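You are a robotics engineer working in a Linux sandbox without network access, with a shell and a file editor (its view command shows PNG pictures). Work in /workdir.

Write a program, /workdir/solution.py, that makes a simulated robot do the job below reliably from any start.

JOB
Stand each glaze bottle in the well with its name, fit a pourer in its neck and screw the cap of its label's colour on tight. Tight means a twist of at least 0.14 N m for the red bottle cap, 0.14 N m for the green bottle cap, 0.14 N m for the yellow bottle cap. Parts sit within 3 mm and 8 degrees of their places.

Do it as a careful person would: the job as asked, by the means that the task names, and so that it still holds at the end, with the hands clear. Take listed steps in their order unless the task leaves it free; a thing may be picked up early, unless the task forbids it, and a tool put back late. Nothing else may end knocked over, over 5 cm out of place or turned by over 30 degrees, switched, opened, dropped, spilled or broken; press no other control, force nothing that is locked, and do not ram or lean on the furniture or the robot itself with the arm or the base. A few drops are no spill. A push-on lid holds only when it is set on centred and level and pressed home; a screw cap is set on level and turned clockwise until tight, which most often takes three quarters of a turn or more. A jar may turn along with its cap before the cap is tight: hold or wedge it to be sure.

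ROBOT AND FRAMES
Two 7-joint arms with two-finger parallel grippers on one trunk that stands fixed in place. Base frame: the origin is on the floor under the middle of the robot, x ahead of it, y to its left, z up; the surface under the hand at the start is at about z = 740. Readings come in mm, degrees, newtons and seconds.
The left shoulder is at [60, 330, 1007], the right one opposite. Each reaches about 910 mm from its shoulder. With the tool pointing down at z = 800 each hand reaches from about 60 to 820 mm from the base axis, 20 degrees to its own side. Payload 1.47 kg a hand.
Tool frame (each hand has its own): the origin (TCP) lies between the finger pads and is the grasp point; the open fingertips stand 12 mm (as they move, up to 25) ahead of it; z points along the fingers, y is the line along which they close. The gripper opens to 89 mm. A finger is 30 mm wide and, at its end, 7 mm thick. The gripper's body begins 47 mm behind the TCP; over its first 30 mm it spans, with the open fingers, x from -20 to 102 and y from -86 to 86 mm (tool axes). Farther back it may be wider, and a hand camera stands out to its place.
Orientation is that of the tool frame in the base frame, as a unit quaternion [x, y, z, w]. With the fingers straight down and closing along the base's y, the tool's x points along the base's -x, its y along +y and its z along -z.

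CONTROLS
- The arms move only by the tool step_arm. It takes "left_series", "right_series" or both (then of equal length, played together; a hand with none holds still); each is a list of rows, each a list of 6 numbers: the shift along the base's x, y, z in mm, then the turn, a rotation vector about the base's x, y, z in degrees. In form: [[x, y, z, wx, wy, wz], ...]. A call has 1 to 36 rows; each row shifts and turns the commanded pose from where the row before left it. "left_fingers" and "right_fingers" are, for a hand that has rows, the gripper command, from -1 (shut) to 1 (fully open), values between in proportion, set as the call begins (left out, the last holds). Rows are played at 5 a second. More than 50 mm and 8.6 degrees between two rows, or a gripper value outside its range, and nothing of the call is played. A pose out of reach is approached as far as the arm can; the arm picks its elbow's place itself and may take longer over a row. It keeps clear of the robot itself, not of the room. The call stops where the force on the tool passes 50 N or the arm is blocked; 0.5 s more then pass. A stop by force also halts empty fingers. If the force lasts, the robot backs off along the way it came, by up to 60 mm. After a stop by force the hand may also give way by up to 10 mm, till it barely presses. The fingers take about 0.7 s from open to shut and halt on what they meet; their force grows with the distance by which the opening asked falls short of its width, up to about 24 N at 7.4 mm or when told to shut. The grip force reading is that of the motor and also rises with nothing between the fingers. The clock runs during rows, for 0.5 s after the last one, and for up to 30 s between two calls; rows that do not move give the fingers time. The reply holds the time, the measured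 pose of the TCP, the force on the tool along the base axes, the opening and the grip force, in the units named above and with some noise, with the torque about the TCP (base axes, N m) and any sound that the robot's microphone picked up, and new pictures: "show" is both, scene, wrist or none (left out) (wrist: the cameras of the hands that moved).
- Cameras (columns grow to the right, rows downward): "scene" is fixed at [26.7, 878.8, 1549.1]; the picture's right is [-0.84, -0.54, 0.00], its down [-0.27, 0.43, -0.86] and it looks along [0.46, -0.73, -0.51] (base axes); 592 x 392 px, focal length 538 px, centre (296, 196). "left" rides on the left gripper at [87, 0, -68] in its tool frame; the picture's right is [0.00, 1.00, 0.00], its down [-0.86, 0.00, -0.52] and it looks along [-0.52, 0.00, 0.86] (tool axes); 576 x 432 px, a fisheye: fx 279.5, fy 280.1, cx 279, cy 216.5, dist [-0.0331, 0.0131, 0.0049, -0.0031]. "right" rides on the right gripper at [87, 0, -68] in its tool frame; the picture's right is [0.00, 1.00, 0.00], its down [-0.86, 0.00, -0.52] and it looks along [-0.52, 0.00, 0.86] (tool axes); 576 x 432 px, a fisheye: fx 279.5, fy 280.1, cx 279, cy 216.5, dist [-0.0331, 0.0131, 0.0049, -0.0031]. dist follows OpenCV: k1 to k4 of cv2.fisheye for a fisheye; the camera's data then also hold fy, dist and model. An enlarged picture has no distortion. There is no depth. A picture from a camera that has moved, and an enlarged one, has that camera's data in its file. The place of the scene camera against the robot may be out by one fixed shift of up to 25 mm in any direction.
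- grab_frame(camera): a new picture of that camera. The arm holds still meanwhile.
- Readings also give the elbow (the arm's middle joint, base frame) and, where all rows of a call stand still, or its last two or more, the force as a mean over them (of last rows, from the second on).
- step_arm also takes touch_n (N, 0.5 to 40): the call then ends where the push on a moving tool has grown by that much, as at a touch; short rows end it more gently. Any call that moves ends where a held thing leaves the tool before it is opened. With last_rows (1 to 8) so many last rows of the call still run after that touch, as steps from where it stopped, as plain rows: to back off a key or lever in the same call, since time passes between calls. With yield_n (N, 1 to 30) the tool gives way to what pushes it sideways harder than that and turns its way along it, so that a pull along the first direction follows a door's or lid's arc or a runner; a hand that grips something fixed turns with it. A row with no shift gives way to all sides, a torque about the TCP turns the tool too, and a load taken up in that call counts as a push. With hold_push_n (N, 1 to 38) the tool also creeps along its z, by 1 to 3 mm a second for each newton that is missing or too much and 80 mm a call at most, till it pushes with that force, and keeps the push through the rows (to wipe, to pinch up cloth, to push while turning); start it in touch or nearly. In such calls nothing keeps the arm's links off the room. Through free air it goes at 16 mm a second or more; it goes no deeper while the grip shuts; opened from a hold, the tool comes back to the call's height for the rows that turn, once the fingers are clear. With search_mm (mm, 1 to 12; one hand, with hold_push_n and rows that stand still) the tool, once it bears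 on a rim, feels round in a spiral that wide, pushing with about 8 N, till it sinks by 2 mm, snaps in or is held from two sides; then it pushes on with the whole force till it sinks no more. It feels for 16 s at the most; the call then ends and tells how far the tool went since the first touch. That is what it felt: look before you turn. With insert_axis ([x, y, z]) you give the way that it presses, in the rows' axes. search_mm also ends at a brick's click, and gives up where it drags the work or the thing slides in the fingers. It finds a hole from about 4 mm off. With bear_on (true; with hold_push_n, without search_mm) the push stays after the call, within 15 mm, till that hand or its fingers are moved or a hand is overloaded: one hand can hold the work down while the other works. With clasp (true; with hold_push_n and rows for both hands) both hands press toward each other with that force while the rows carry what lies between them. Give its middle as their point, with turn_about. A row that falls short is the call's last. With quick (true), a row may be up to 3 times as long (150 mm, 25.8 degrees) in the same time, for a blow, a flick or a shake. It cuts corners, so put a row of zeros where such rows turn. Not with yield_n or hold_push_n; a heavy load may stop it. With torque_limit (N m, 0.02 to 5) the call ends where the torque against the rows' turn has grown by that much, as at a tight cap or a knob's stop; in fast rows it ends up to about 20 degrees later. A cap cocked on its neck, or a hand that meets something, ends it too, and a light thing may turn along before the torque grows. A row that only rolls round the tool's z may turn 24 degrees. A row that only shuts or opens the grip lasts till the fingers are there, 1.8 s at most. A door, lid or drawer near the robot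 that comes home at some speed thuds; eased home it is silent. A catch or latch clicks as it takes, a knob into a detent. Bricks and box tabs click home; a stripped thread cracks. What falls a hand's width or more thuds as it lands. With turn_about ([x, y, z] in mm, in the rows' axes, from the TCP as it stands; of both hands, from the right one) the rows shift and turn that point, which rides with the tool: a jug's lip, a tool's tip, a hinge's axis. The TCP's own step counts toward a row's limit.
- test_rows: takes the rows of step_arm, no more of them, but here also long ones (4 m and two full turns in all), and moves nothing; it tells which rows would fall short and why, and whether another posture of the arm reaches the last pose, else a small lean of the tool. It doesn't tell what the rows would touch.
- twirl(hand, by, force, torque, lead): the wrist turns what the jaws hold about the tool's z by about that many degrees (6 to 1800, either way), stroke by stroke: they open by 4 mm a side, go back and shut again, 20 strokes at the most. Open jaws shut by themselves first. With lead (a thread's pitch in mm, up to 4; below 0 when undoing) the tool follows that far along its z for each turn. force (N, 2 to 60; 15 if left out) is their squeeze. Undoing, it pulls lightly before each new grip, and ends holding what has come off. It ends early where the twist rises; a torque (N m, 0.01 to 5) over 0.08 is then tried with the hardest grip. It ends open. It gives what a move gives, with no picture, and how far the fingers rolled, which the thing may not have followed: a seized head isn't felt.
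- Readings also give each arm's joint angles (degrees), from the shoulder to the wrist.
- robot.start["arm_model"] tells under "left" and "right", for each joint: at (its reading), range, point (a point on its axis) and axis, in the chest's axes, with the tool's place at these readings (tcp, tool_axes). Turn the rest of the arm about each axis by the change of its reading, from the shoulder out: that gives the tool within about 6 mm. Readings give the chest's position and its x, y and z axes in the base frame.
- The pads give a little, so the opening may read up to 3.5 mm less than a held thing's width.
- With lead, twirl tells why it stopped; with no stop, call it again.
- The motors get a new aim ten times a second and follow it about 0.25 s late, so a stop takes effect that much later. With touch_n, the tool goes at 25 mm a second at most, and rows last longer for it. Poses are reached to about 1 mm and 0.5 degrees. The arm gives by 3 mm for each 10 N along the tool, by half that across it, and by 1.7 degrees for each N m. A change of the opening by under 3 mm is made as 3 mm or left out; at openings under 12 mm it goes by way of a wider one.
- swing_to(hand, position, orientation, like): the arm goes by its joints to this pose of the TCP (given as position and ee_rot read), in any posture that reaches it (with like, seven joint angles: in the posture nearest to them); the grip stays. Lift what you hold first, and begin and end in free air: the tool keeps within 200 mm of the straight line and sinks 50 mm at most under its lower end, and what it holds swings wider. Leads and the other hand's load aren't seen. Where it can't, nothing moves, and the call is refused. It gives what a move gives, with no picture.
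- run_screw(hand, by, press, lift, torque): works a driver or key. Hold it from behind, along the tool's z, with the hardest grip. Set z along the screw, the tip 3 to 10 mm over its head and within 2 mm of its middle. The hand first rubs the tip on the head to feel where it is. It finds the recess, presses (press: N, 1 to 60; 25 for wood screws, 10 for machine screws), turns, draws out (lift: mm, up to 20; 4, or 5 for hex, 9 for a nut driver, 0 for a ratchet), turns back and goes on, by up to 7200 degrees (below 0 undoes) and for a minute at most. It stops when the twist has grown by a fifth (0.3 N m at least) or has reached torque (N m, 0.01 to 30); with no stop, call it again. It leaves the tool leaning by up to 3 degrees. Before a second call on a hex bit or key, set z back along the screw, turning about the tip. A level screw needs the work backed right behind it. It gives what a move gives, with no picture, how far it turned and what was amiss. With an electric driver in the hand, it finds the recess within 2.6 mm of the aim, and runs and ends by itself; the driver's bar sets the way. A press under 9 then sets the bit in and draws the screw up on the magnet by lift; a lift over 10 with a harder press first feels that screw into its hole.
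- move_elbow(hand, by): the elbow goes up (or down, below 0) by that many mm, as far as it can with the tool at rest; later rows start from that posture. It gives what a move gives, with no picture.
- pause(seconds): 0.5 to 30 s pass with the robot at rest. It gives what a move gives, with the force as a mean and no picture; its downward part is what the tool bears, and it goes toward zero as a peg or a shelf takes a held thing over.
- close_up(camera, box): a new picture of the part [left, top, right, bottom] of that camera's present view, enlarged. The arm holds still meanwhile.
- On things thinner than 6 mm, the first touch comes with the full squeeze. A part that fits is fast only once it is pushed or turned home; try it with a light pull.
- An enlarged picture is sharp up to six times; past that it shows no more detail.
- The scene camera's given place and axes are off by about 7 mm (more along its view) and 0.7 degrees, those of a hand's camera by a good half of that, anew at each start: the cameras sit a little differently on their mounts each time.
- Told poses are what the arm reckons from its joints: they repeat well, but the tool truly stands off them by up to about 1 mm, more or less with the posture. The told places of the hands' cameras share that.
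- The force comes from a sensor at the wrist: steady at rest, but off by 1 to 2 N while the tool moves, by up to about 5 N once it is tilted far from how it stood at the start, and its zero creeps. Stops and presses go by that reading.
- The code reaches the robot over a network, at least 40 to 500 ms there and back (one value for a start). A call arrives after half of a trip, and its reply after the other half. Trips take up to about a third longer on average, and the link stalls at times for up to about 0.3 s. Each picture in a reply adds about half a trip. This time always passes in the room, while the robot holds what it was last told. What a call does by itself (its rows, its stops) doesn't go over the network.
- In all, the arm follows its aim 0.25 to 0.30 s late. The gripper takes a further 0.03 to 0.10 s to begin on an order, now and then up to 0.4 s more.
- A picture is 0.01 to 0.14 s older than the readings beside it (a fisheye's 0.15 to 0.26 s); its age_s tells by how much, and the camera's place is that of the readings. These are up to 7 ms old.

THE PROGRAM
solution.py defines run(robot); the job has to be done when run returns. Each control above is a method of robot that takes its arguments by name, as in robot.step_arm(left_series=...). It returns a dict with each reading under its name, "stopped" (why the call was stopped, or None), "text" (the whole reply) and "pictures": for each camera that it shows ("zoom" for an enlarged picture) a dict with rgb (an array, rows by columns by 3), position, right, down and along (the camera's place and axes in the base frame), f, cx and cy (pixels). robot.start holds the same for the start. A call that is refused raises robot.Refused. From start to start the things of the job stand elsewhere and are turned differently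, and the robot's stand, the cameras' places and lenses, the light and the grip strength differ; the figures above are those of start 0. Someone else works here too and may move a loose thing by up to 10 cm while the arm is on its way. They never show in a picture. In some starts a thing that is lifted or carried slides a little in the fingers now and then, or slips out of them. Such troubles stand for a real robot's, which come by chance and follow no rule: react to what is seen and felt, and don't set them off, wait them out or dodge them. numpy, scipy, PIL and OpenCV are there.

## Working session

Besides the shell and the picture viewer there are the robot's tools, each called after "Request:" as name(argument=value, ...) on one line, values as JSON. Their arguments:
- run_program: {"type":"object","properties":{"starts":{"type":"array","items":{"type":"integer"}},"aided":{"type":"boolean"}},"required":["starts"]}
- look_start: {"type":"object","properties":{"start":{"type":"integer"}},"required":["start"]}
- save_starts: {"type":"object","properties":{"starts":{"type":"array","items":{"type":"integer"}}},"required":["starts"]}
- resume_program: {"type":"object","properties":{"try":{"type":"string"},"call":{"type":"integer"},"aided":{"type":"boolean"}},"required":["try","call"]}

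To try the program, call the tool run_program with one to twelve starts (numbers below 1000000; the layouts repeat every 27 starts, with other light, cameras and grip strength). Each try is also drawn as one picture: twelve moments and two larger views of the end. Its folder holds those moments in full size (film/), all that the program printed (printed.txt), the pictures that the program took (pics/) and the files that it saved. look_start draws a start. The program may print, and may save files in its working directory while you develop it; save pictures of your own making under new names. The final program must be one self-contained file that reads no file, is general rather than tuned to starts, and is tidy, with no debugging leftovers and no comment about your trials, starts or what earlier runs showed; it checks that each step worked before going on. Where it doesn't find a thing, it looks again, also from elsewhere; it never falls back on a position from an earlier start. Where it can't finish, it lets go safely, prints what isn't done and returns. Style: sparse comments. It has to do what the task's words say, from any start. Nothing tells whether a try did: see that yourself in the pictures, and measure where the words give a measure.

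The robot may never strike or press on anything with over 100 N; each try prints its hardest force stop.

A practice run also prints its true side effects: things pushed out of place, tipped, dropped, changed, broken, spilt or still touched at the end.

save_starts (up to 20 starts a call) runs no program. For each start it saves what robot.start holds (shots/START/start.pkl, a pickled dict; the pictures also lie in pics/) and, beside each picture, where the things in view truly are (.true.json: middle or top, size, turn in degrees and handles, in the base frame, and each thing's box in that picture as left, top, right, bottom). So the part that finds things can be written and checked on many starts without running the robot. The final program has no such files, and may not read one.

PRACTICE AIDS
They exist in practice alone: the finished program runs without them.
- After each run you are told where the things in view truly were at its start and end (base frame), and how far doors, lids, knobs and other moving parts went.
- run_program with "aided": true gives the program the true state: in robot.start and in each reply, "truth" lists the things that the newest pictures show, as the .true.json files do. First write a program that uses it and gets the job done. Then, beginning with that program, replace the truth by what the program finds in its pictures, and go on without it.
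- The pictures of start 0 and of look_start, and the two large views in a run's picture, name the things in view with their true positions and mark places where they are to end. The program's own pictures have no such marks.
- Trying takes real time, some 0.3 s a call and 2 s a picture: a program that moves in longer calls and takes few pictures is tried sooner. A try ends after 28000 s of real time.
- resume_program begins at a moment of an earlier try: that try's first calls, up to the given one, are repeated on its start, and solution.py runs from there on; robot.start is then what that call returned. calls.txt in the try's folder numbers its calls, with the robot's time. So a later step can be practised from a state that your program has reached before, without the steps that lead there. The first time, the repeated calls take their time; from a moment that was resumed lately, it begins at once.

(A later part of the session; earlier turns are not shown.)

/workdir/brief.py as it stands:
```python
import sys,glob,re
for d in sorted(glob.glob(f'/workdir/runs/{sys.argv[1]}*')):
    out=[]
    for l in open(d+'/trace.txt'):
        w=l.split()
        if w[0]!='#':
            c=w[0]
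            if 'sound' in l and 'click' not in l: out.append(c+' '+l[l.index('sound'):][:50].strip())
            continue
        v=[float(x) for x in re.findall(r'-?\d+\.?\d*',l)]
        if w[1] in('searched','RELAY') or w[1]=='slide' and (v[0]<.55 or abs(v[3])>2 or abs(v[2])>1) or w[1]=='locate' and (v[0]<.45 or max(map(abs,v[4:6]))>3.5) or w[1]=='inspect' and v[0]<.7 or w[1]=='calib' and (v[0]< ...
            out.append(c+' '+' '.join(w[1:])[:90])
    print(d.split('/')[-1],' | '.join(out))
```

Request:
run_program(starts=[17,21,27,29,30,31,32,33,36,37,39,47], aided=true)

```text
start 17: the program ran to its end; ended at 750 s after 421 calls; force stops 0; side effects: none; picture: runs/021_start17/film.png
truly, at the start (base frame, mm): cherry glaze bottle middle [669.0, 187.0, 804.0], turned -11.0 degrees; white pourer middle [594.0, -68.0, 752.0], turned -7.0 degrees; apple glaze bottle middle [667.0, -11.0, 804.0], turned -58.0 degrees; white pourer middle [625.0, -279.0, 752.0], turned 96.0 degrees; chilli glaze bottle middle [392.0, 167.0, 804.0], turned 75.0 degrees; white pourer middle [639.0, -431.0, 752.0], turned -101.0 degrees; red bottle cap middle [634.0, -191.0, 757.0], turned -13.0 degrees; green bottle cap middle [519.0, -340.0, 757.0], turned -164.0 degrees; yellow bottle cap middle [694.0, -211.0, 757.0], turned -116.0 degrees; bottling leaflet middle [849.0, -87.0, 873.0], turned -90.0 degrees; ripe cherry middle [533.0, 388.0, 754.0], turned -115.0 degrees
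truly, at the end (base frame, mm): cherry glaze bottle middle [525.0, 15.0, 816.0], turned -89.0 degrees; apple glaze bottle middle [525.0, -65.0, 816.0], turned 1.0 degrees; white pourer middle [526.0, -65.0, 883.0], turned 127.0 degrees; chilli glaze bottle middle [525.0, -145.0, 816.0], turned 0.0 degrees; white pourer middle [525.0, 15.0, 883.0], turned -147.0 degrees; red bottle cap middle [525.0, 15.0, 883.0], turned 55.0 degrees; green bottle cap middle [525.0, -65.0, 883.0], turned 137.0 degrees; yellow bottle cap middle [525.0, -145.0, 883.0], turned -104.0 degrees; ripe cherry middle [533.0, 388.0, 754.0], turned -115.0 degrees; ripe cherry middle [533.0, 441.0, 754.0], turned 178.0 degrees; ripe cherry middle [587.0, 390.0, 754.0], turned 44.0 degrees; ripe cherry middle [534.0, 493.0, 754.0], turned 111.0 degrees; shallow cherry dish middle [560.0, 440.0, 746.0], turned -90.0 degrees; ripe cherry middle [587.0, 439.0, 754.0], turned -23.0 degrees; ripe cherry middle [585.0, 490.0, 754.0], turned -90.0 degrees

start 21: the program ran to its end; ended at 805 s after 430 calls; force stops 0; side effects: none; picture: runs/021_start21/film.png
truly, at the start (base frame, mm): cherry glaze bottle middle [785.0, 157.0, 804.0], turned 93.0 degrees; white pourer middle [525.0, -165.0, 752.0], turned -83.0 degrees; apple glaze bottle middle [563.0, 121.0, 804.0], turned 140.0 degrees; white pourer middle [780.0, -69.0, 752.0], turned -5.0 degrees; chilli glaze bottle middle [683.0, 40.0, 804.0], turned -60.0 degrees; white pourer middle [666.0, -331.0, 752.0], turned 86.0 degrees; red bottle cap middle [521.0, -368.0, 757.0], turned 124.0 degrees; green bottle cap middle [723.0, -97.0, 757.0], turned -61.0 degrees; yellow bottle cap middle [637.0, -435.0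, 757.0], turned 15.0 degrees
truly, at the end (base frame, mm): cherry glaze bottle middle [625.0, -35.0, 816.0], turned 2.0 degrees; white pourer middle [625.0, -195.0, 883.0], turned -100.0 degrees; apple glaze bottle middle [625.0, -115.0, 816.0], turned -179.0 degrees; white pourer middle [626.0, -115.0, 883.0], turned -6.0 degrees; chilli glaze bottle middle [624.0, -195.0, 816.0], turned -89.0 degrees; white pourer middle [625.0, -35.0, 883.0], turned 119.0 degrees; red bottle cap middle [625.0, -35.0, 883.0], turned -114.0 degrees; green bottle cap middle [625.0, -115.0, 883.0], turned -149.0 degrees; yellow bottle cap middle [624.0, -195.0, 883.0], turned -74.0 degrees; ripe cherry middle [633.0, 338.0, 754.0], turned -115.0 degrees; ripe cherry middle [633.0, 390.0, 754.0], turned 178.0 degrees; ripe cherry middle [634.0, 443.0, 754.0], turned 111.0 degrees
chilli: the white pourer is not where it was

start 27: the program ran to its end; ended at 904 s after 411 calls; force stops 0; side effects: none; picture: runs/021_start27/film.png
truly, at the start (base frame, mm): cherry glaze bottle middle [606.0, 185.0, 804.0], turned -16.0 degrees; white pourer middle [699.0, -72.0, 752.0], turned -61.0 degrees; apple glaze bottle middle [419.0, -77.0, 804.0], turned 162.0 degrees; white pourer middle [712.0, -209.0, 752.0], turned -163.0 degrees; chilli glaze bottle middle [712.0, -137.0, 804.0], turned -55.0 degrees; white pourer middle [525.0, -323.0, 752.0], turned 59.0 degrees; red bottle cap middle [636.0, -312.0, 757.0], turned -153.0 degrees; green bottle cap middle [785.0, -327.0, 757.0], turned 59.0 degrees; yellow bottle cap middle [624.0, -162.0, 757.0], turned 22.0 degrees
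truly, at the end (base frame, mm): cherry glaze bottle middle [525.0, 16.0, 816.0], turned -89.0 degrees; white pourer middle [524.0, -64.0, 883.0], turned -45.0 degrees; apple glaze bottle middle [525.0, -65.0, 816.0], turned 90.0 degrees; white pourer middle [525.0, 15.0, 883.0], turned -147.0 degrees; chilli glaze bottle middle [526.0, -144.0, 816.0], turned -90.0 degrees; white pourer middle [526.0, -144.0, 883.0], turned 29.0 degrees; red bottle cap middle [525.0, 16.0, 883.0], turned -107.0 degrees; green bottle cap middle [525.0, -65.0, 883.0], turned -165.0 degrees; yellow bottle cap middle [526.0, -144.0, 883.0], turned -7.0 degrees; ripe cherry middle [533.0, 388.0, 754.0], turned -115.0 degrees; ripe cherry middle [533.0, 441.0, 754.0], turned 178.0 degrees; ripe cherry middle [587.0, 390.0, 754.0], turned 44.0 degrees; ripe cherry middle [534.0, 493.0, 754.0], turned 111.0 degrees; shallow cherry dish middle [560.0, 440.0, 746.0], turned -90.0 degrees; ripe cherry middle [587.0, 439.0, 754.0], turned -23.0 degrees; ripe cherry middle [585.0, 490.0, 754.0], turned -90.0 degrees

start 29: the program ran to its end; ended at 827 s after 411 calls; force stops 0; side effects: none; picture: runs/021_start29/film.png
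truly, at the start (base frame, mm): cherry glaze bottle middle [779.0, 61.0, 804.0], turned -122.0 degrees; white pourer middle [795.0, -503.0, 752.0], turned 20.0 degrees; apple glaze bottle middle [621.0, 26.0, 804.0], turned -85.0 degrees; white pourer middle [748.0, -481.0, 752.0], turned -135.0 degrees; chilli glaze bottle middle [631.0, 117.0, 804.0], turned 63.0 degrees; white pourer middle [726.0, -167.0, 752.0], turned 150.0 degrees; red bottle cap middle [614.0, -368.0, 757.0], turned 106.0 degrees; green bottle cap middle [694.0, -355.0, 757.0], turned 89.0 degrees; yellow bottle cap middle [652.0, -95.0, 757.0], turned 88.0 degrees; ripe cherry middle [583.0, 288.0, 754.0], turned -115.0 degrees
truly, at the end (base frame, mm): cherry glaze bottle middle [575.0, -84.0, 816.0], turned -179.0 degrees; white pourer middle [575.0, -84.0, 883.0], turned 111.0 degrees; apple glaze bottle middle [575.0, -165.0, 816.0], turned 1.0 degrees; white pourer middle [575.0, -164.0, 883.0], turned -59.0 degrees; chilli glaze bottle middle [575.0, -246.0, 816.0], turned 0.0 degrees; red bottle cap middle [575.0, -84.0, 883.0], turned -133.0 degrees; green bottle cap middle [575.0, -165.0, 883.0], turned 91.0 degrees; yellow bottle cap middle [575.0, -246.0, 883.0], turned 74.0 degrees; ripe cherry middle [583.0, 288.0, 754.0], turned -115.0 degrees; ripe cherry middle [583.0, 341.0, 754.0], turned 178.0 degrees; ripe cherry middle [584.0, 393.0, 754.0], turned 111.0 degrees; shallow cherry dish middle [610.0, 340.0, 746.0], turned -90.0 degrees; ripe cherry middle [637.0, 290.0, 754.0], turned 44.0 degrees; ripe cherry middle [637.0, 339.0, 754.0], turned -23.0 degrees; ripe cherry middle [636.0, 390.0, 754.0], turned -90.0 degrees

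start 30: the program ran to its end; ended at 732 s after 413 calls; force stops 0; side effects: none; picture: runs/021_start30/film.png
truly, at the start (base frame, mm): cherry glaze bottle middle [358.0, 9.0, 804.0], turned -39.0 degrees; white pourer middle [401.0, -107.0, 752.0], turned 88.0 degrees; apple glaze bottle middle [688.0, 41.0, 804.0], turned -49.0 degrees; white pourer middle [646.0, -268.0, 752.0], turned -54.0 degrees; chilli glaze bottle middle [550.0, 114.0, 804.0], turned 50.0 degrees; white pourer middle [617.0, -341.0, 752.0], turned 113.0 degrees; red bottle cap middle [715.0, -114.0, 757.0], turned -174.0 degrees; green bottle cap middle [692.0, -423.0, 757.0], turned -54.0 degrees; yellow bottle cap middle [647.0, -149.0, 757.0], turned -144.0 degrees; ripe cherry middle [533.0, 338.0, 754.0], turned -115.0 degrees; ripe cherry middle [587.0, 340.0, 754.0], turned 44.0 degrees; brass thumb nut middle [673.0, 302.0, 759.0], turned -90.0 degrees; ripe cherry middle [533.0, 391.0, 754.0], turned 178.0 degrees; shallow cherry dish middle [560.0, 390.0, 746.0], turned -90.0 degrees; ripe cherry middle [587.0, 389.0, 754.0], turned -23.0 degrees; coil spring middle [725.0, 302.0, 777.0], turned -90.0 degrees
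truly, at the end (base frame, mm): cherry glaze bottle middle [525.0, -35.0, 816.0], turned -90.0 degrees; white pourer middle [525.0, -115.0, 883.0], turned 89.0 degrees; apple glaze bottle middle [525.0, -115.0, 816.0], turned -89.0 degrees; white pourer middle [525.0, -194.0, 883.0], turned -36.0 degrees; chilli glaze bottle middle [525.0, -195.0, 816.0], turned 2.0 degrees; white pourer middle [525.0, -35.0, 883.0], turned 143.0 degrees; red bottle cap middle [525.0, -35.0, 883.0], turned -129.0 degrees; green bottle cap middle [525.0, -115.0, 883.0], turned -40.0 degrees; yellow bottle cap middle [525.0, -195.0, 883.0], turned -128.0 degrees; ripe cherry middle [533.0, 338.0, 754.0], turned -115.0 degrees; ripe cherry middle [533.0, 391.0, 754.0], turned 178.0 degrees; ripe cherry middle [534.0, 443.0, 754.0], turned 111.0 degrees; ripe cherry middle [587.0, 340.0, 754.0], turned 44.0 degrees; shallow cherry dish middle [560.0, 390.0, 746.0], turned -90.0 degrees; ripe cherry middle [587.0, 389.0, 754.0], turned -23.0 degrees; ripe cherry middle [585.0, 440.0, 754.0], turned -90.0 degrees

start 31: the program ran to its end; ended at 748 s after 416 calls; force stops 0; side effects: none; picture: runs/021_start31/film.png
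truly, at the start (base frame, mm): cherry glaze bottle middle [740.0, 162.0, 804.0], turned 137.0 degrees; white pourer middle [782.0, -242.0, 752.0], turned 13.0 degrees; apple glaze bottle middle [719.0, 33.0, 804.0], turned -128.0 degrees; white pourer middle [421.0, -155.0, 752.0], turned 74.0 degrees; chilli glaze bottle middle [711.0, -77.0, 804.0], turned -114.0 degrees; white pourer middle [638.0, -179.0, 752.0], turned -118.0 degrees; red bottle cap middle [719.0, -182.0, 757.0], turned 57.0 degrees; green bottle cap middle [844.0, -394.0, 757.0], turned 34.0 degrees; yellow bottle cap middle [492.0, -304.0, 757.0], turned 56.0 degrees; ripe cherry middle [583.0, 388.0, 754.0], turned -115.0 degrees; ripe cherry middle [637.0, 390.0, 754.0], turned 44.0 degrees; ripe cherry middle [583.0, 441.0, 754.0], turned 178.0 degrees; brass thumb nut middle [723.0, 352.0, 759.0], turned -90.0 degrees; shallow cherry dish middle [610.0, 440.0, 746.0], turned -90.0 degrees; ripe cherry middle [637.0, 439.0, 754.0], turned -23.0 degrees
truly, at the end (base frame, mm): cherry glaze bottle middle [575.0, 15.0, 816.0], turned 91.0 degrees; white pourer middle [575.0, 15.0, 883.0], turned 45.0 degrees; apple glaze bottle middle [575.0, -65.0, 816.0], turned -178.0 degrees; white pourer middle [575.0, -64.0, 883.0], turned 77.0 degrees; chilli glaze bottle middle [575.0, -145.0, 816.0], turned -178.0 degrees; red bottle cap middle [575.0, 15.0, 883.0], turned 105.0 degrees; green bottle cap middle [575.0, -65.0, 883.0], turned 107.0 degrees; yellow bottle cap middle [575.0, -145.0, 883.0], turned 89.0 degrees; ripe cherry middle [583.0, 388.0, 754.0], turned -115.0 degrees; ripe cherry middle [583.0, 441.0, 754.0], turned 178.0 degrees; ripe cherry middle [637.0, 390.0, 754.0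], turned 44.0 degrees; ripe cherry middle [584.0, 493.0, 754.0], turned 111.0 degrees; shallow cherry dish middle [610.0, 440.0, 746.0], turned -90.0 degrees; ripe cherry middle [637.0, 439.0, 754.0], turned -23.0 degrees

start 32: the program ran to its end; ended at 715 s after 409 calls; force stops 0; side effects: none; picture: runs/021_start32/film.png
truly, at the start (base frame, mm): cherry glaze bottle middle [608.0, 86.0, 804.0], turned 70.0 degrees; white pourer middle [422.0, -220.0, 752.0], turned -78.0 degrees; apple glaze bottle middle [495.0, -13.0, 804.0], turned -36.0 degrees; white pourer middle [688.0, -87.0, 752.0], turned -136.0 degrees; chilli glaze bottle middle [600.0, 215.0, 804.0], turned 150.0 degrees; white pourer middle [612.0, -370.0, 752.0], turned -30.0 degrees; red bottle cap middle [452.0, -360.0, 757.0], turned 78.0 degrees; green bottle cap middle [388.0, -146.0, 757.0], turned 146.0 degrees; yellow bottle cap middle [475.0, -150.0, 757.0], turned -1.0 degrees; ripe cherry middle [583.0, 338.0, 754.0], turned -115.0 degrees; ripe cherry middle [637.0, 340.0, 754.0], turned 44.0 degrees; ripe cherry middle [583.0, 391.0, 754.0], turned 178.0 degrees; brass thumb nut middle [723.0, 302.0, 759.0], turned -90.0 degrees; shallow cherry dish middle [610.0, 390.0, 746.0], turned -90.0 degrees; ripe cherry middle [637.0, 389.0, 754.0], turned -23.0 degrees
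truly, at the end (base frame, mm): cherry glaze bottle middle [575.0, -35.0, 816.0], turned -1.0 degrees; white pourer middle [575.0, -195.0, 883.0], turned -74.0 degrees; apple glaze bottle middle [575.0, -115.0, 816.0], turned -88.0 degrees; white pourer middle [575.0, -115.0, 883.0], turned -116.0 degrees; chilli glaze bottle middle [575.0, -194.0, 816.0], turned 91.0 degrees; white pourer middle [575.0, -35.0, 883.0], turned -26.0 degrees; red bottle cap middle [575.0, -35.0, 883.0], turned 108.0 degrees; green bottle cap middle [575.0, -115.0, 883.0], turned 163.0 degrees; yellow bottle cap middle [575.0, -194.0, 883.0], turned -119.0 degrees; ripe cherry middle [583.0, 338.0, 754.0], turned -115.0 degrees; ripe cherry middle [583.0, 391.0, 754.0], turned 178.0 degrees; ripe cherry middle [584.0, 443.0, 754.0], turned 111.0 degrees; shallow cherry dish middle [610.0, 390.0, 746.0], turned -90.0 degrees; ripe cherry middle [637.0, 340.0, 754.0], turned 44.0 degrees; ripe cherry middle [637.0, 389.0, 754.0], turned -23.0 degrees; ripe cherry middle [635.0, 440.0, 754.0], turned -90.0 degrees

start 33: the program ran to its end; ended at 743 s after 412 calls; force stops 0; side effects: none; picture: runs/021_start33/film.png
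truly, at the start (base frame, mm): cherry glaze bottle middle [631.0, 251.0, 804.0], turned 119.0 degrees; white pourer middle [707.0, -281.0, 752.0], turned 99.0 degrees; apple glaze bottle middle [690.0, 163.0, 804.0], turned -65.0 degrees; white pourer middle [482.0, -89.0, 752.0], turned -115.0 degrees; chilli glaze bottle middle [505.0, 97.0, 804.0], turned -66.0 degrees; white pourer middle [656.0, -392.0, 752.0], turned -145.0 degrees; red bottle cap middle [751.0, -185.0, 757.0], turned 142.0 degrees; green bottle cap middle [713.0, -106.0, 757.0], turned 175.0 degrees; yellow bottle cap middle [681.0, -41.0, 757.0], turned 87.0 degrees; ripe cherry middle [583.0, 388.0, 754.0], turned -115.0 degrees; ripe cherry middle [583.0, 441.0, 754.0], turned 178.0 degrees; ripe cherry middle [637.0, 390.0, 754.0], turned 44.0 degrees
truly, at the end (base frame, mm): cherry glaze bottle middle [575.0, 15.0, 816.0], turned 2.0 degrees; white pourer middle [575.0, -65.0, 883.0], turned 66.0 degrees; apple glaze bottle middle [575.0, -65.0, 816.0], turned -178.0 degrees; white pourer middle [575.0, -145.0, 883.0], turned 127.0 degrees; chilli glaze bottle middle [575.0, -145.0, 816.0], turned -88.0 degrees; white pourer middle [575.0, 15.0, 883.0], turned 142.0 degrees; red bottle cap middle [575.0, 15.0, 883.0], turned 174.0 degrees; green bottle cap middle [575.0, -65.0, 883.0], turned -108.0 degrees; yellow bottle cap middle [575.0, -145.0, 883.0], turned -16.0 degrees; ripe cherry middle [583.0, 388.0, 754.0], turned -115.0 degrees; ripe cherry middle [583.0, 441.0, 754.0], turned 178.0 degrees; ripe cherry middle [637.0, 390.0, 754.0], turned 44.0 degrees; ripe cherry middle [584.0, 493.0, 754.0], turned 111.0 degrees; shallow cherry dish middle [610.0, 440.0, 746.0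], turned -90.0 degrees
apple: the white pourer is not where it was

start 36: the program ran to its end; ended at 746 s after 409 calls; force stops 0; side effects: none; picture: runs/021_start36/film.png
truly, at the start (base frame, mm): cherry glaze bottle middle [501.0, 160.0, 804.0], turned -178.0 degrees; white pourer middle [688.0, -451.0, 752.0], turned 78.0 degrees; apple glaze bottle middle [694.0, -24.0, 804.0], turned -117.0 degrees; white pourer middle [750.0, -155.0, 752.0], turned -71.0 degrees; chilli glaze bottle middle [667.0, 192.0, 804.0], turned -95.0 degrees; white pourer middle [543.0, -376.0, 752.0], turned -61.0 degrees; red bottle cap middle [516.0, -255.0, 757.0], turned 154.0 degrees; green bottle cap middle [681.0, -173.0, 757.0], turned 17.0 degrees; yellow bottle cap middle [701.0, -357.0, 757.0], turned -178.0 degrees; ripe cherry middle [583.0, 338.0, 754.0], turned -115.0 degrees; ripe cherry middle [637.0, 340.0, 754.0], turned 44.0 degrees; ripe cherry middle [583.0, 391.0, 754.0], turned 178.0 degrees; shallow cherry dish middle [610.0, 390.0, 746.0], turned -90.0 degrees; ripe cherry middle [637.0, 389.0, 754.0], turned -23.0 degrees; brass thumb nut middle [723.0, 302.0, 759.0], turned -90.0 degrees; ripe cherry middle [584.0, 443.0, 754.0], turned 111.0 degrees
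truly, at the end (base frame, mm): cherry glaze bottle middle [575.0, -35.0, 816.0], turned 92.0 degrees; white pourer middle [575.0, -34.0, 883.0], turned 49.0 degrees; apple glaze bottle middle [575.0, -115.0, 816.0], turned -179.0 degrees; white pourer middle [575.0, -195.0, 883.0], turned -68.0 degrees; chilli glaze bottle middle [575.0, -195.0, 816.0], turned -178.0 degrees; white pourer middle [574.0, -116.0, 883.0], turned -63.0 degrees; red bottle cap middle [575.0, -35.0, 883.0], turned -99.0 degrees; green bottle cap middle [575.0, -115.0, 883.0], turned 32.0 degrees; yellow bottle cap middle [575.0, -195.0, 883.0], turned -161.0 degrees; ripe cherry middle [583.0, 338.0, 754.0], turned -115.0 degrees; ripe cherry middle [583.0, 391.0, 754.0], turned 178.0 degrees; ripe cherry middle [584.0, 443.0, 754.0], turned 111.0 degrees; shallow cherry dish middle [610.0, 390.0, 746.0], turned -90.0 degrees; ripe cherry middle [637.0, 340.0, 754.0], turned 44.0 degrees; ripe cherry middle [637.0, 389.0, 754.0], turned -23.0 degrees; ripe cherry middle [635.0, 440.0, 754.0], turned -90.0 degrees

start 37: the program ran to its end; ended at 893 s after 414 calls; force stops 0; side effects: none; picture: runs/021_start37/film.png
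truly, at the start (base frame, mm): cherry glaze bottle middle [582.0, 192.0, 804.0], turned -154.0 degrees; white pourer middle [473.0, -125.0, 752.0], turned 71.0 degrees; apple glaze bottle middle [478.0, 166.0, 804.0], turned -23.0 degrees; white pourer middle [673.0, -20.0, 752.0], turned 27.0 degrees; chilli glaze bottle middle [718.0, 41.0, 804.0], turned -101.0 degrees; white pourer middle [699.0, -240.0, 752.0], turned -139.0 degrees; red bottle cap middle [725.0, -297.0, 757.0], turned -147.0 degrees; green bottle cap middle [743.0, -427.0, 757.0], turned -38.0 degrees; yellow bottle cap middle [810.0, -391.0, 757.0], turned 98.0 degrees; ripe cherry middle [583.0, 388.0, 754.0], turned -115.0 degrees; ripe cherry middle [637.0, 390.0, 754.0], turned 44.0 degrees; ripe cherry middle [583.0, 441.0, 754.0], turned 178.0 degrees; shallow cherry dish middle [610.0, 440.0, 746.0], turned -90.0 degrees; ripe cherry middle [637.0, 439.0, 754.0], turned -23.0 degrees; brass thumb nut middle [723.0, 352.0, 759.0], turned -90.0 degrees; ripe cherry middle [584.0, 493.0, 754.0], turned 111.0 degrees
truly, at the end (base frame, mm): cherry glaze bottle middle [575.0, 16.0, 816.0], turned 89.0 degrees; white pourer middle [575.0, -145.0, 883.0], turned 27.0 degrees; apple glaze bottle middle [575.0, -65.0, 816.0], turned -90.0 degrees; chilli glaze bottle middle [575.0, -145.0, 816.0], turned -88.0 degrees; white pourer middle [576.0, 16.0, 883.0], turned -124.0 degrees; red bottle cap middle [575.0, 16.0, 883.0], turned -13.0 degrees; green bottle cap middle [575.0, -65.0, 883.0], turned -82.0 degrees; yellow bottle cap middle [575.0, -145.0, 883.0], turned 40.0 degrees; ripe cherry middle [583.0, 388.0, 754.0], turned -115.0 degrees; ripe cherry middle [583.0, 441.0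, 754.0], turned 178.0 degrees; ripe cherry middle [637.0, 390.0, 754.0], turned 44.0 degrees; ripe cherry middle [584.0, 493.0, 754.0], turned 111.0 degrees; shallow cherry dish middle [610.0, 440.0, 746.0], turned -90.0 degrees; ripe cherry middle [637.0, 439.0, 754.0], turned -23.0 degrees

start 39: the program ran to its end; ended at 836 s after 437 calls; force stops 0; side effects: none; picture: runs/021_start39/film.png
truly, at the start (base frame, mm): cherry glaze bottle middle [610.0, 184.0, 804.0], turned 62.0 degrees; white pourer middle [715.0, 54.0, 752.0], turned -145.0 degrees; apple glaze bottle middle [690.0, -28.0, 804.0], turned 119.0 degrees; white pourer middle [789.0, -134.0, 752.0], turned 173.0 degrees; chilli glaze bottle middle [731.0, -108.0, 804.0], turned 166.0 degrees; white pourer middle [689.0, -397.0, 752.0], turned -146.0 degrees; red bottle cap middle [667.0, -172.0, 757.0], turned 163.0 degrees; green bottle cap middle [813.0, -319.0, 757.0], turned -170.0 degrees; yellow bottle cap middle [631.0, -266.0, 757.0], turned -161.0 degrees
truly, at the end (base frame, mm): cherry glaze bottle middle [575.0, 15.0, 816.0], turned -1.0 degrees; white pourer middle [574.0, -64.0, 883.0], turned -145.0 degrees; apple glaze bottle middle [574.0, -64.0, 816.0], turned 180.0 degrees; chilli glaze bottle middle [575.0, -144.0, 816.0], turned 180.0 degrees; white pourer middle [574.0, 16.0, 883.0], turned 153.0 degrees; red bottle cap middle [575.0, 15.0, 883.0], turned 117.0 degrees; green bottle cap middle [574.0, -64.0, 883.0], turned 130.0 degrees; yellow bottle cap middle [575.0, -144.0, 883.0], turned -147.0 degrees; ripe cherry middle [583.0, 388.0, 754.0], turned -115.0 degrees; ripe cherry middle [583.0, 441.0, 754.0], turned 178.0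 degrees; ripe cherry middle [637.0, 390.0, 754.0], turned 44.0 degrees; ripe cherry middle [584.0, 493.0, 754.0], turned 111.0 degrees; shallow cherry dish middle [610.0, 440.0, 746.0], turned -90.0 degrees; ripe cherry middle [637.0, 439.0, 754.0], turned -23.0 degrees

start 47: the program ran to its end; ended at 897 s after 459 calls; force stops 0; side effects: none; picture: runs/021_start47/film.png
truly, at the start (base frame, mm): cherry glaze bottle middle [674.0, 123.0, 804.0], turned -164.0 degrees; white pourer middle [916.0, -290.0, 752.0], turned 16.0 degrees; apple glaze bottle middle [627.0, 244.0, 804.0], turned 166.0 degrees; white pourer middle [671.0, -246.0, 752.0], turned 3.0 degrees; chilli glaze bottle middle [758.0, 55.0, 804.0], turned 72.0 degrees; white pourer middle [559.0, -444.0, 752.0], turned -27.0 degrees; red bottle cap middle [683.0, -54.0, 757.0], turned 68.0 degrees; green bottle cap middle [420.0, -210.0, 757.0], turned -87.0 degrees; yellow bottle cap middle [587.0, -278.0, 757.0], turned -117.0 degrees; ripe cherry middle [583.0, 388.0, 754.0], turned -115.0 degrees; ripe cherry middle [637.0, 390.0, 754.0], turned 44.0 degrees; ripe cherry middle [583.0, 441.0, 754.0], turned 178.0 degrees; shallow cherry dish middle [610.0, 440.0, 746.0], turned -90.0 degrees; ripe cherry middle [637.0, 439.0, 754.0], turned -23.0 degrees; brass thumb nut middle [723.0, 352.0, 759.0], turned -90.0 degrees; ripe cherry middle [584.0, 493.0, 754.0], turned 111.0 degrees
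truly, at the end (base frame, mm): cherry glaze bottle middle [575.0, 15.0, 816.0], turned 92.0 degrees; white pourer middle [575.0, -64.0, 883.0], turned 46.0 degrees; apple glaze bottle middle [575.0, -65.0, 816.0], turned 91.0 degrees; white pourer middle [575.0, -145.0, 883.0], turned 6.0 degrees; chilli glaze bottle middle [575.0, -145.0, 816.0], turned 92.0 degrees; white pourer middle [575.0, 15.0, 883.0], turned -9.0 degrees; red bottle cap middle [575.0, 15.0, 883.0], turned 176.0 degrees; green bottle cap middle [575.0, -65.0, 883.0], turned 48.0 degrees; yellow bottle cap middle [575.0, -145.0, 883.0], turned -100.0 degrees; ripe cherry middle [583.0, 388.0, 754.0], turned -115.0 degrees; ripe cherry middle [583.0, 441.0, 754.0], turned 178.0 degrees; ripe cherry middle [637.0, 390.0, 754.0], turned 44.0 degrees; ripe cherry middle [584.0, 493.0, 754.0], turned 111.0 degrees; shallow cherry dish middle [610.0, 440.0, 746.0], turned -90.0 degrees; ripe cherry middle [637.0, 439.0, 754.0], turned -23.0 degrees
apple: there is no free way for the white pourer
apple: stopped in row 2 (right hand): the arm was blocked (forearm on something outside); the commanded pose is now the measured one
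```

```bash
cd /workdir && ls && wc -l src/*.py && cat tmp/mock1.txt | tail -30 && python3 brief.py 021 | tail -40
```

```text
__pycache__
base.py
brief.py
build.sh
dev.py
exp.sh
lib.py
mock.py
moved.py
pics
runs
shots
show.py
slides.py
solution.py
src
start0
stats.py
sub.py
t1.py
t10.py
t11.py
t12.py
t13.py
t14.py
t15.py
t16.py
t17.py
t18.py
t19.py
t2.py
t20.py
t21.py
t22.py
t23.py
t24.py
t25.py
t26.py
t3.py
t4.py
t5.py
t6.py
t7.py
t8.py
t9.py
tmp
tools.py
tr.sh
  216 src/10_geometry.py
   80 src/20_view.py
  176 src/30_fit.py
  185 src/40_parts.py
  276 src/50_hand.py
  149 src/60_scout.py
  208 src/70_handler.py
  102 src/90_main.py
 1392 total
20 3 green bottle [608. 187.] rel [ 33. 252.] 34 1 67 [] False
23 3 green cap [ 555. -585.] rel [ -21. -370.] 28 1 46 [] False
4 5 green cap [ 923. -382.] rel [ 348. -317.] 143 0 30 ['apple: no hand can take the green cap to its place'] True
20 5 green bottle [582. 279.] rel [  6. 344.] 47 1 67 [] False
18 6 white pourer [ 532. -428.] rel [   7. -363.] 37 1 67 [] False
20 6 green cap [ 347. -192.] rel [-229. -127.] 39 1 67 [] False
20 7 yellow cap [ 554. -350.] rel [ -21. -285.] 57 1 67 [] False
20 9 yellow bottle [762. -24.] rel [186.  42.] 34 1 67 [] False
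021_start17 88 slide yellow bottle 0.8 [-0.02 0.13 -3.78] | 158 slide red bottle 0.79 [-0.02 -0.06 -3.54] | 290 slide yellow cap 0.75 [ 0.01 -0.93 4.74]
021_start21 155 slide red bottle 0.79 [ 0.08 0.21 -3.73] | 170 locate white pourer 0.0 [ 526.49 -165.08 740. ] [0. 0. 0.] | 225 slide white pourer 0.88 [ 0. -0.18 -2.29]
021_start27 
021_start29 
021_start30 
021_start31 86 slide yellow bottle 0.75 [-0. -0.1 -5.84] | 98 searched yellow bottle [ 1.99 1.08 -0.37] | 253 slide white pourer 0.95 [ 0. -0.01 -2.62]
021_start32 
021_start33 195 locate white pourer 0.08 [ 713.4 -282.46 739.38] [ 6.89 0.01 -0. ]
021_start36 
021_start37 84 slide yellow bottle 0.78 [ 0.04 0.05 -5.74]
021_start39 138 slide green bottle 0.86 [-0.02 0.01 -4.19]
021_start47 188 grasp white pourer [ 558.92 -444.2 ] right 39 30 tilt 58 open 34
```

```bash
cd /workdir && cat src/10_geometry.py src/20_view.py
```

```text
"""Stand the glaze bottles in their wells, fit the pourers and screw the caps on."""
import itertools
from contextlib import suppress
from dataclasses import dataclass, field

import cv2
import numpy as np
from scipy import ndimage
from scipy.spatial.transform import Rotation

# Lengths in mm, angles in degrees; a pose is a 4 x 4 matrix in the base frame.
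TABLE, OPEN = 740.0, 89.0
UP = np.array([0.0, 0.0, 1.0])
COLOURS = ("red", "green", "yellow")
FLAVOUR = {"red": "cherry", "green": "apple", "yellow": "chilli"}
RACK_HALF, RACK_HEIGHT = (50.0, 125.0), 46.0
WELL_HALF, WELL_DEPTH, WELL_PLACES = 23.6, 34.0, (80.0, 0.0, -80.0)
LEAFLET_HALF = 210.0


# ---------------------------------------------------------------- geometry

def pose(position=(0, 0, 0), rotation=np.eye(3)):
    matrix = np.eye(4)
    matrix[:3, :3], matrix[:3, 3] = rotation, position
    return matrix


def turn(x=0.0, y=0.0, z=0.0):
    return Rotation.from_rotvec([x, y, z], degrees=True).as_matrix()


def rotvec(rotation):
    return Rotation.from_matrix(rotation).as_rotvec(degrees=True)


def nudge(step):
    return pose(step[:3], turn(*step[3:]))


def shifted(matrix, by):
    return pose(by) @ matrix


def change(start, end):
    """The shift and turn, in base axes, that lead from one pose to the other."""
    return np.r_[(end - start)[:3, 3], rotvec(end[:3, :3] @ start[:3, :3].T)]


def between(start, end, share):
    step = share * change(start, end)
    return pose(start[:3, 3] + step[:3], turn(*step[3:]) @ start[:3, :3])


def place(matrix, points):
    return np.asarray(points) @ matrix[:3, :3].T + matrix[:3, 3]


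def local(matrix, points):
    return (np.asarray(points) - matrix[:3, 3]) @ matrix[:3, :3]


def length(vectors):
    return np.linalg.norm(vectors, axis=-1)


def unit(vectors):
    return vectors / (length(vectors)[..., None] + 1e-12)


def wrap(angle, period=360.0):
    return (angle + period / 2) % period - period / 2


def bearing(vector):
    return np.degrees(np.arctan2(vector[..., 1], vector[..., 0]))


def lean(matrix):
    return np.degrees(np.arccos(np.clip(matrix[2, 2], -1, 1)))


def levelled(matrix, height):
    return pose((*matrix[:2, 3], height), turn(z=bearing(matrix[:3, 0])))


def pointing(heading, tilt=0.0):
    """Fingers down, camera toward the heading, fingertips then swung that way by the tilt."""
    return turn(z=heading) @ turn(x=180) @ turn(y=tilt)


@dataclass
class Solid:
    """A prism on its frame's z axis: a rectangle of half sizes x, y, widened by a radius."""
    frame: np.ndarray
    x: float
    y: float
    radius: float
    bottom: float
    top: float

    def distance(self, points):
        p = local(self.frame, points)
        side = self._outside(np.abs(p[..., 0]) - self.x, np.abs(p[..., 1]) - self.y) - self.radius
        return self._outside(side, np.maximum(self.bottom - p[..., 2], p[..., 2] - self.top))

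    @staticmethod
    def _outside(a, b):
        return np.hypot(np.maximum(a, 0), np.maximum(b, 0)) + np.minimum(np.maximum(a, b), 0)


def distance(solids, points):
    nearest = np.full(np.shape(points)[:-1], 1e3)
    for solid in solids:
        nearest = np.minimum(nearest, solid.distance(points))
    return nearest


def in_sight(points, eye, solids):
    steps = np.minimum(np.geomspace(3, 300, 48), length(eye - points)[:, None])
    return distance(solids, points[:, None] + unit(eye - points)[:, None] * steps[..., None]).min(1) > -0.4


def balls(xs, ys, zs, radius):
    return [(*centre, radius) for centre in itertools.product(xs, ys, zs)]


def fingertip(width):
    """How far the fingertips stand ahead of the TCP at this opening."""
    return np.sqrt(55.0 ** 2 - (width / 2 - 9) ** 2) - 30.0


def hand_balls(width):
    """The gripper and wrist as balls (x, y, z, radius) in the tool frame."""
    a, tip = width / 2, fingertip(width)
    both = np.array([-1.0, 1.0])
    return np.array(
        balls((-12, -6, 0, 6, 12), both * (a + 3.5), tip - np.array([3.5, 10, 19, 29, 39]), 3.7)
        + balls((-4, 4), both * (a + 9), tip - np.array([15, 25, 35]), 6)
        + balls((-8, 8), both * (a + 11), [tip - 47], 8)
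        + balls((-7, 7), both * (a + 20), [tip - 55], 8)
        + balls((-7, 7), both * (a + 29), [tip - 63], 8)
        + balls([0], both * (48 + 0.36 * width), [-41 - 0.32 * width], 9)
        + balls([0], both * (48 + 0.2 * width), [-58 - 0.25 * width], 9)
        + balls((-8, 15), (-37, -12, 12, 37), [-65], 17)
        + balls((-10, 13), (-32, -11, 11, 32), [-90], 22)
        + balls((-13, 13), (-27, 0, 27), (-115, -140), 25)
        + balls([-47], (-9, 9), (-95, -113), 16)
        + balls([0], both * 46, [-170], 12)
        + balls([0], [0], (-172, -205, -245, -280), 44)
        + [(90, 0, -86, 22), (60, 0, -110, 12)])


class Linkage:
    """Kinematics and rough shape of one arm."""

    def __init__(self, start, name):
        model = start["arm_model"][name]
        chest = pose(start["chest position"], np.transpose(start["chest axes"]))
        self.rest = np.array(model["at"])
        self.limits = np.array(model["range"]) + (6, -6)
        self.points = place(chest, model["point"])
        self.axes = unit(np.array(model["axis"]) @ chest[:3, :3].T)
        self.tool = chest @ pose(model["tcp"], turn(*rotvec(np.transpose(model["tool_axes"]))))
        self.shoulder = self.points[0]
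        self.sense = np.sign(self.axes[0, 2])

    def chain(self, joints):
        """Points and axes of all joints, and the tool pose, for rows of joint angles."""
        frame = np.tile(np.eye(4), (len(joints), 1, 1))
        points, axes = [], []
        for point, axis, angle in zip(self.points, self.axes, (joints - self.rest).T):
            points.append(frame[:, :3, :3] @ point + frame[:, :3, 3])
            axes.append(frame[:, :3, :3] @ axis)
            step = np.tile(np.eye(4), (len(joints), 1, 1))
            step[:, :3, :3] = Rotation.from_rotvec(np.outer(angle, axis), degrees=True).as_matrix()
            step[:, :3, 3] = point - step[:, :3, :3] @ point
            frame = frame @ step
        return np.stack(points, 1), np.stack(axes, 1), frame @ self.tool

    def solve(self, goals, swivel=0.0):
        """Elbow-up joint angles for the tool poses, and which of them are reached."""
        goals = np.asarray(goals)
        azimuth = bearing(goals[:, :3, 3] - 200 * goals[:, :3, 2] - self.shoulder)
        joints = np.tile([0.0, 15.0, swivel, 105.0, 0.0, 55.0, 0.0], (len(goals), 1))
        joints[:, 0] = self.sense * azimuth - 0.7 * swivel
        joints[:, 6] = self.sense * wrap(azimuth - bearing(goals[:, :3, 1]) - 90)
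        for count in range(24):
            points, axes, tool = self.chain(joints)
            twist = np.cross(tool[:, :3, :3], goals[:, :3, :3], axis=1).sum(2) / 2
            miss = np.c_[(goals - tool)[:, :3, 3] / 5, np.degrees(twist)]
            sweep = np.cross(axes, tool[:, None, :3, 3] - points) * np.pi / 180 / 5
            jacobian = np.concatenate([sweep, axes], 2)
            pull = np.array([0, 0, 1, 0, 0.1, 0, 0]) * 0.05 * 0.64 ** count
            normal = jacobian @ jacobian.transpose(0, 2, 1) + np.diag(pull + 0.004)
            drive = (jacobian @ miss[..., None])[..., 0] + pull * (np.eye(7)[2] * swivel - joints)
            step = np.linalg.solve(normal, drive[..., None])[..., 0]
            step *= 25 / np.maximum(np.abs(step).max(1, keepdims=True), 25)
            joints = np.clip(joints + step, *self.limits.T)
        stretch = length(points[:, 4] - self.shoulder)
        return joints, (length(miss) < 0.2) & (stretch < 642) & (stretch > 230)

    def shape(self, joints, hand):
        """Centres of the arm's and the hand's balls for rows of joint angles, and their radii."""
        points, axes, tool = self.chain(joints)
        shoulder, elbow, wrist = points[:, 0], points[:, 3], points[:, 4]
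        forearm = axes[:, 4] * np.sum((elbow - wrist) * axes[:, 4], 1, keepdims=True)
        inner, outer, flank = self.sense * axes[:, 1], -self.sense * axes[:, 3], self.sense * axes[:, 5]
        arm = [(shoulder + 80 * inner, 54), (elbow, 54), (elbow + 65 * outer, 50),
               (wrist + 0.92 * forearm + 10 * outer, 56), (wrist + 0.76 * forearm, 48),
               (wrist + 0.6 * forearm, 46), (wrist + 0.45 * forearm - 20 * flank, 44),
               (wrist + 0.3 * forearm - 60 * flank, 40), (wrist + 0.15 * forearm - 75 * flank, 42),
               (wrist - 72 * flank, 48), (wrist, 48), (wrist + 45 * flank, 48)]
        held = hand[:, :3] @ tool[:, :3, :3].transpose(0, 2, 1) + tool[:, None, :3, 3]
        centres = np.concatenate([np.stack([centre for centre, _ in arm], 1), held], 1)
        return centres, np.r_[[radius for _, radius in arm], hand[:, 3]]


# ---------------------------------------------------------------- pictures

# An edge's cue: the mix of red, green and blue that is higher on its inner side.
ANY = np.zeros(3)
BRIGHT = np.array([1.0, 1.0, 1.0]) / 3
WARM = np.array([0.6, 0.3, -1.0])
HUE = {"red": np.array([0.8, -1.0, 0.0]), "green": np.array([-1.0, 1.0, -0.1]),
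       "yellow": np.array([0.4, 0.5, -1.0])}


class View:
    """A hand camera's picture; its place is the tool's pose times the camera's mount."""

    def __init__(self, picture, tool, mount, width=OPEN):
        self.rgb = cv2.GaussianBlur(picture["rgb"].astype(np.float32), (0, 0), 0.6)
        self.focal = np.array([picture["f"], picture.get("fy", picture["f"])])
        self.centre = np.array([picture["cx"], picture["cy"]]) - 0.5
        self.lens = picture["dist"] if picture.get("model") == "fisheye" else None
        self.tool, self.frame, self.width = tool, tool @ mount, width

    @property
    def eye(self):
        return self.frame[:3, 3]

    def pixels(self, seen):
        if self.lens is None:
            return self.centre + self.focal * seen[..., :2] / np.maximum(seen[..., 2:], 1.0)
        angle = np.arctan2(length(seen[..., :2]), seen[..., 2])
        radius = angle * np.polyval(np.r_[self.lens[::-1], 1], np.minimum(angle, 1.3) ** 2)
        return self.centre + self.focal * unit(seen[..., :2]) * radius[..., None]

    def colours_at(self, pixels):
        flat = pixels.reshape(-1, pixels.shape[-2], 2).astype(np.float32)
        colours = cv2.remap(self.rgb, flat, None, cv2.INTER_LINEAR, borderMode=cv2.BORDER_REPLICATE)
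        return colours.reshape(*pixels.shape[:-1], 3)

    def colours(self, points):
        return self.colours_at(self.pixels(local(self.frame, points)))

    def shows(self, points):
        """Which points lie in the picture and are not behind the gripper."""
        seen = local(self.frame, points)
        pixels = self.pixels(seen)
        inside = np.all((pixels > 2) & (pixels < np.array(self.rgb.shape[1::-1]) - 3), -1)
        inside &= unit(seen)[..., 2] > 0.52
        eye, far = local(self.tool, self.eye), local(self.tool, points)
        tip, a = fingertip(self.width), self.width / 2
        for x in (15.5, 0.0, -15.5):
            share = (x - eye[0]) / np.minimum(far[..., 0] - eye[0], -1e-6)
            crossing = eye + share[..., None] * (far - eye)
            y, z = np.abs(crossing[..., 1]), crossing[..., 2]
            finger = (y > a - 0.5) & (y < a + 10 + 0.6 * (tip - z)) & (z < tip + 1.5)
            inside &= ~((share < 1) & (finger | (z < -44)))
        return inside


def tint(colours):
    """Log brightness, red over green and green over blue."""
    r, g, b = np.moveaxis(np.log(np.asarray(colours) + 4.0), -1, 0)
    return np.stack([(r + g) / 2, r - g, g - b], -1)


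def blueness(tints):
    return tints @ (1.0, -0.5, -1.0)


def mesh(low, high, step, z):
    x, y = np.meshgrid(np.arange(low[0], high[0], step), np.arange(low[1], high[1], step), indexing="ij")
    return np.dstack([x, y, np.full_like(x, z)])


def camera_pose(picture):
    axes = np.c_[picture["right"], picture["down"], picture["along"]]
    return pose(picture["position"], turn(*rotvec(axes)))


def tool_pose(reading, name):
    return pose(reading[name + "_position"], Rotation.from_quat(reading[name + "_ee_rot"]).as_matrix())
```

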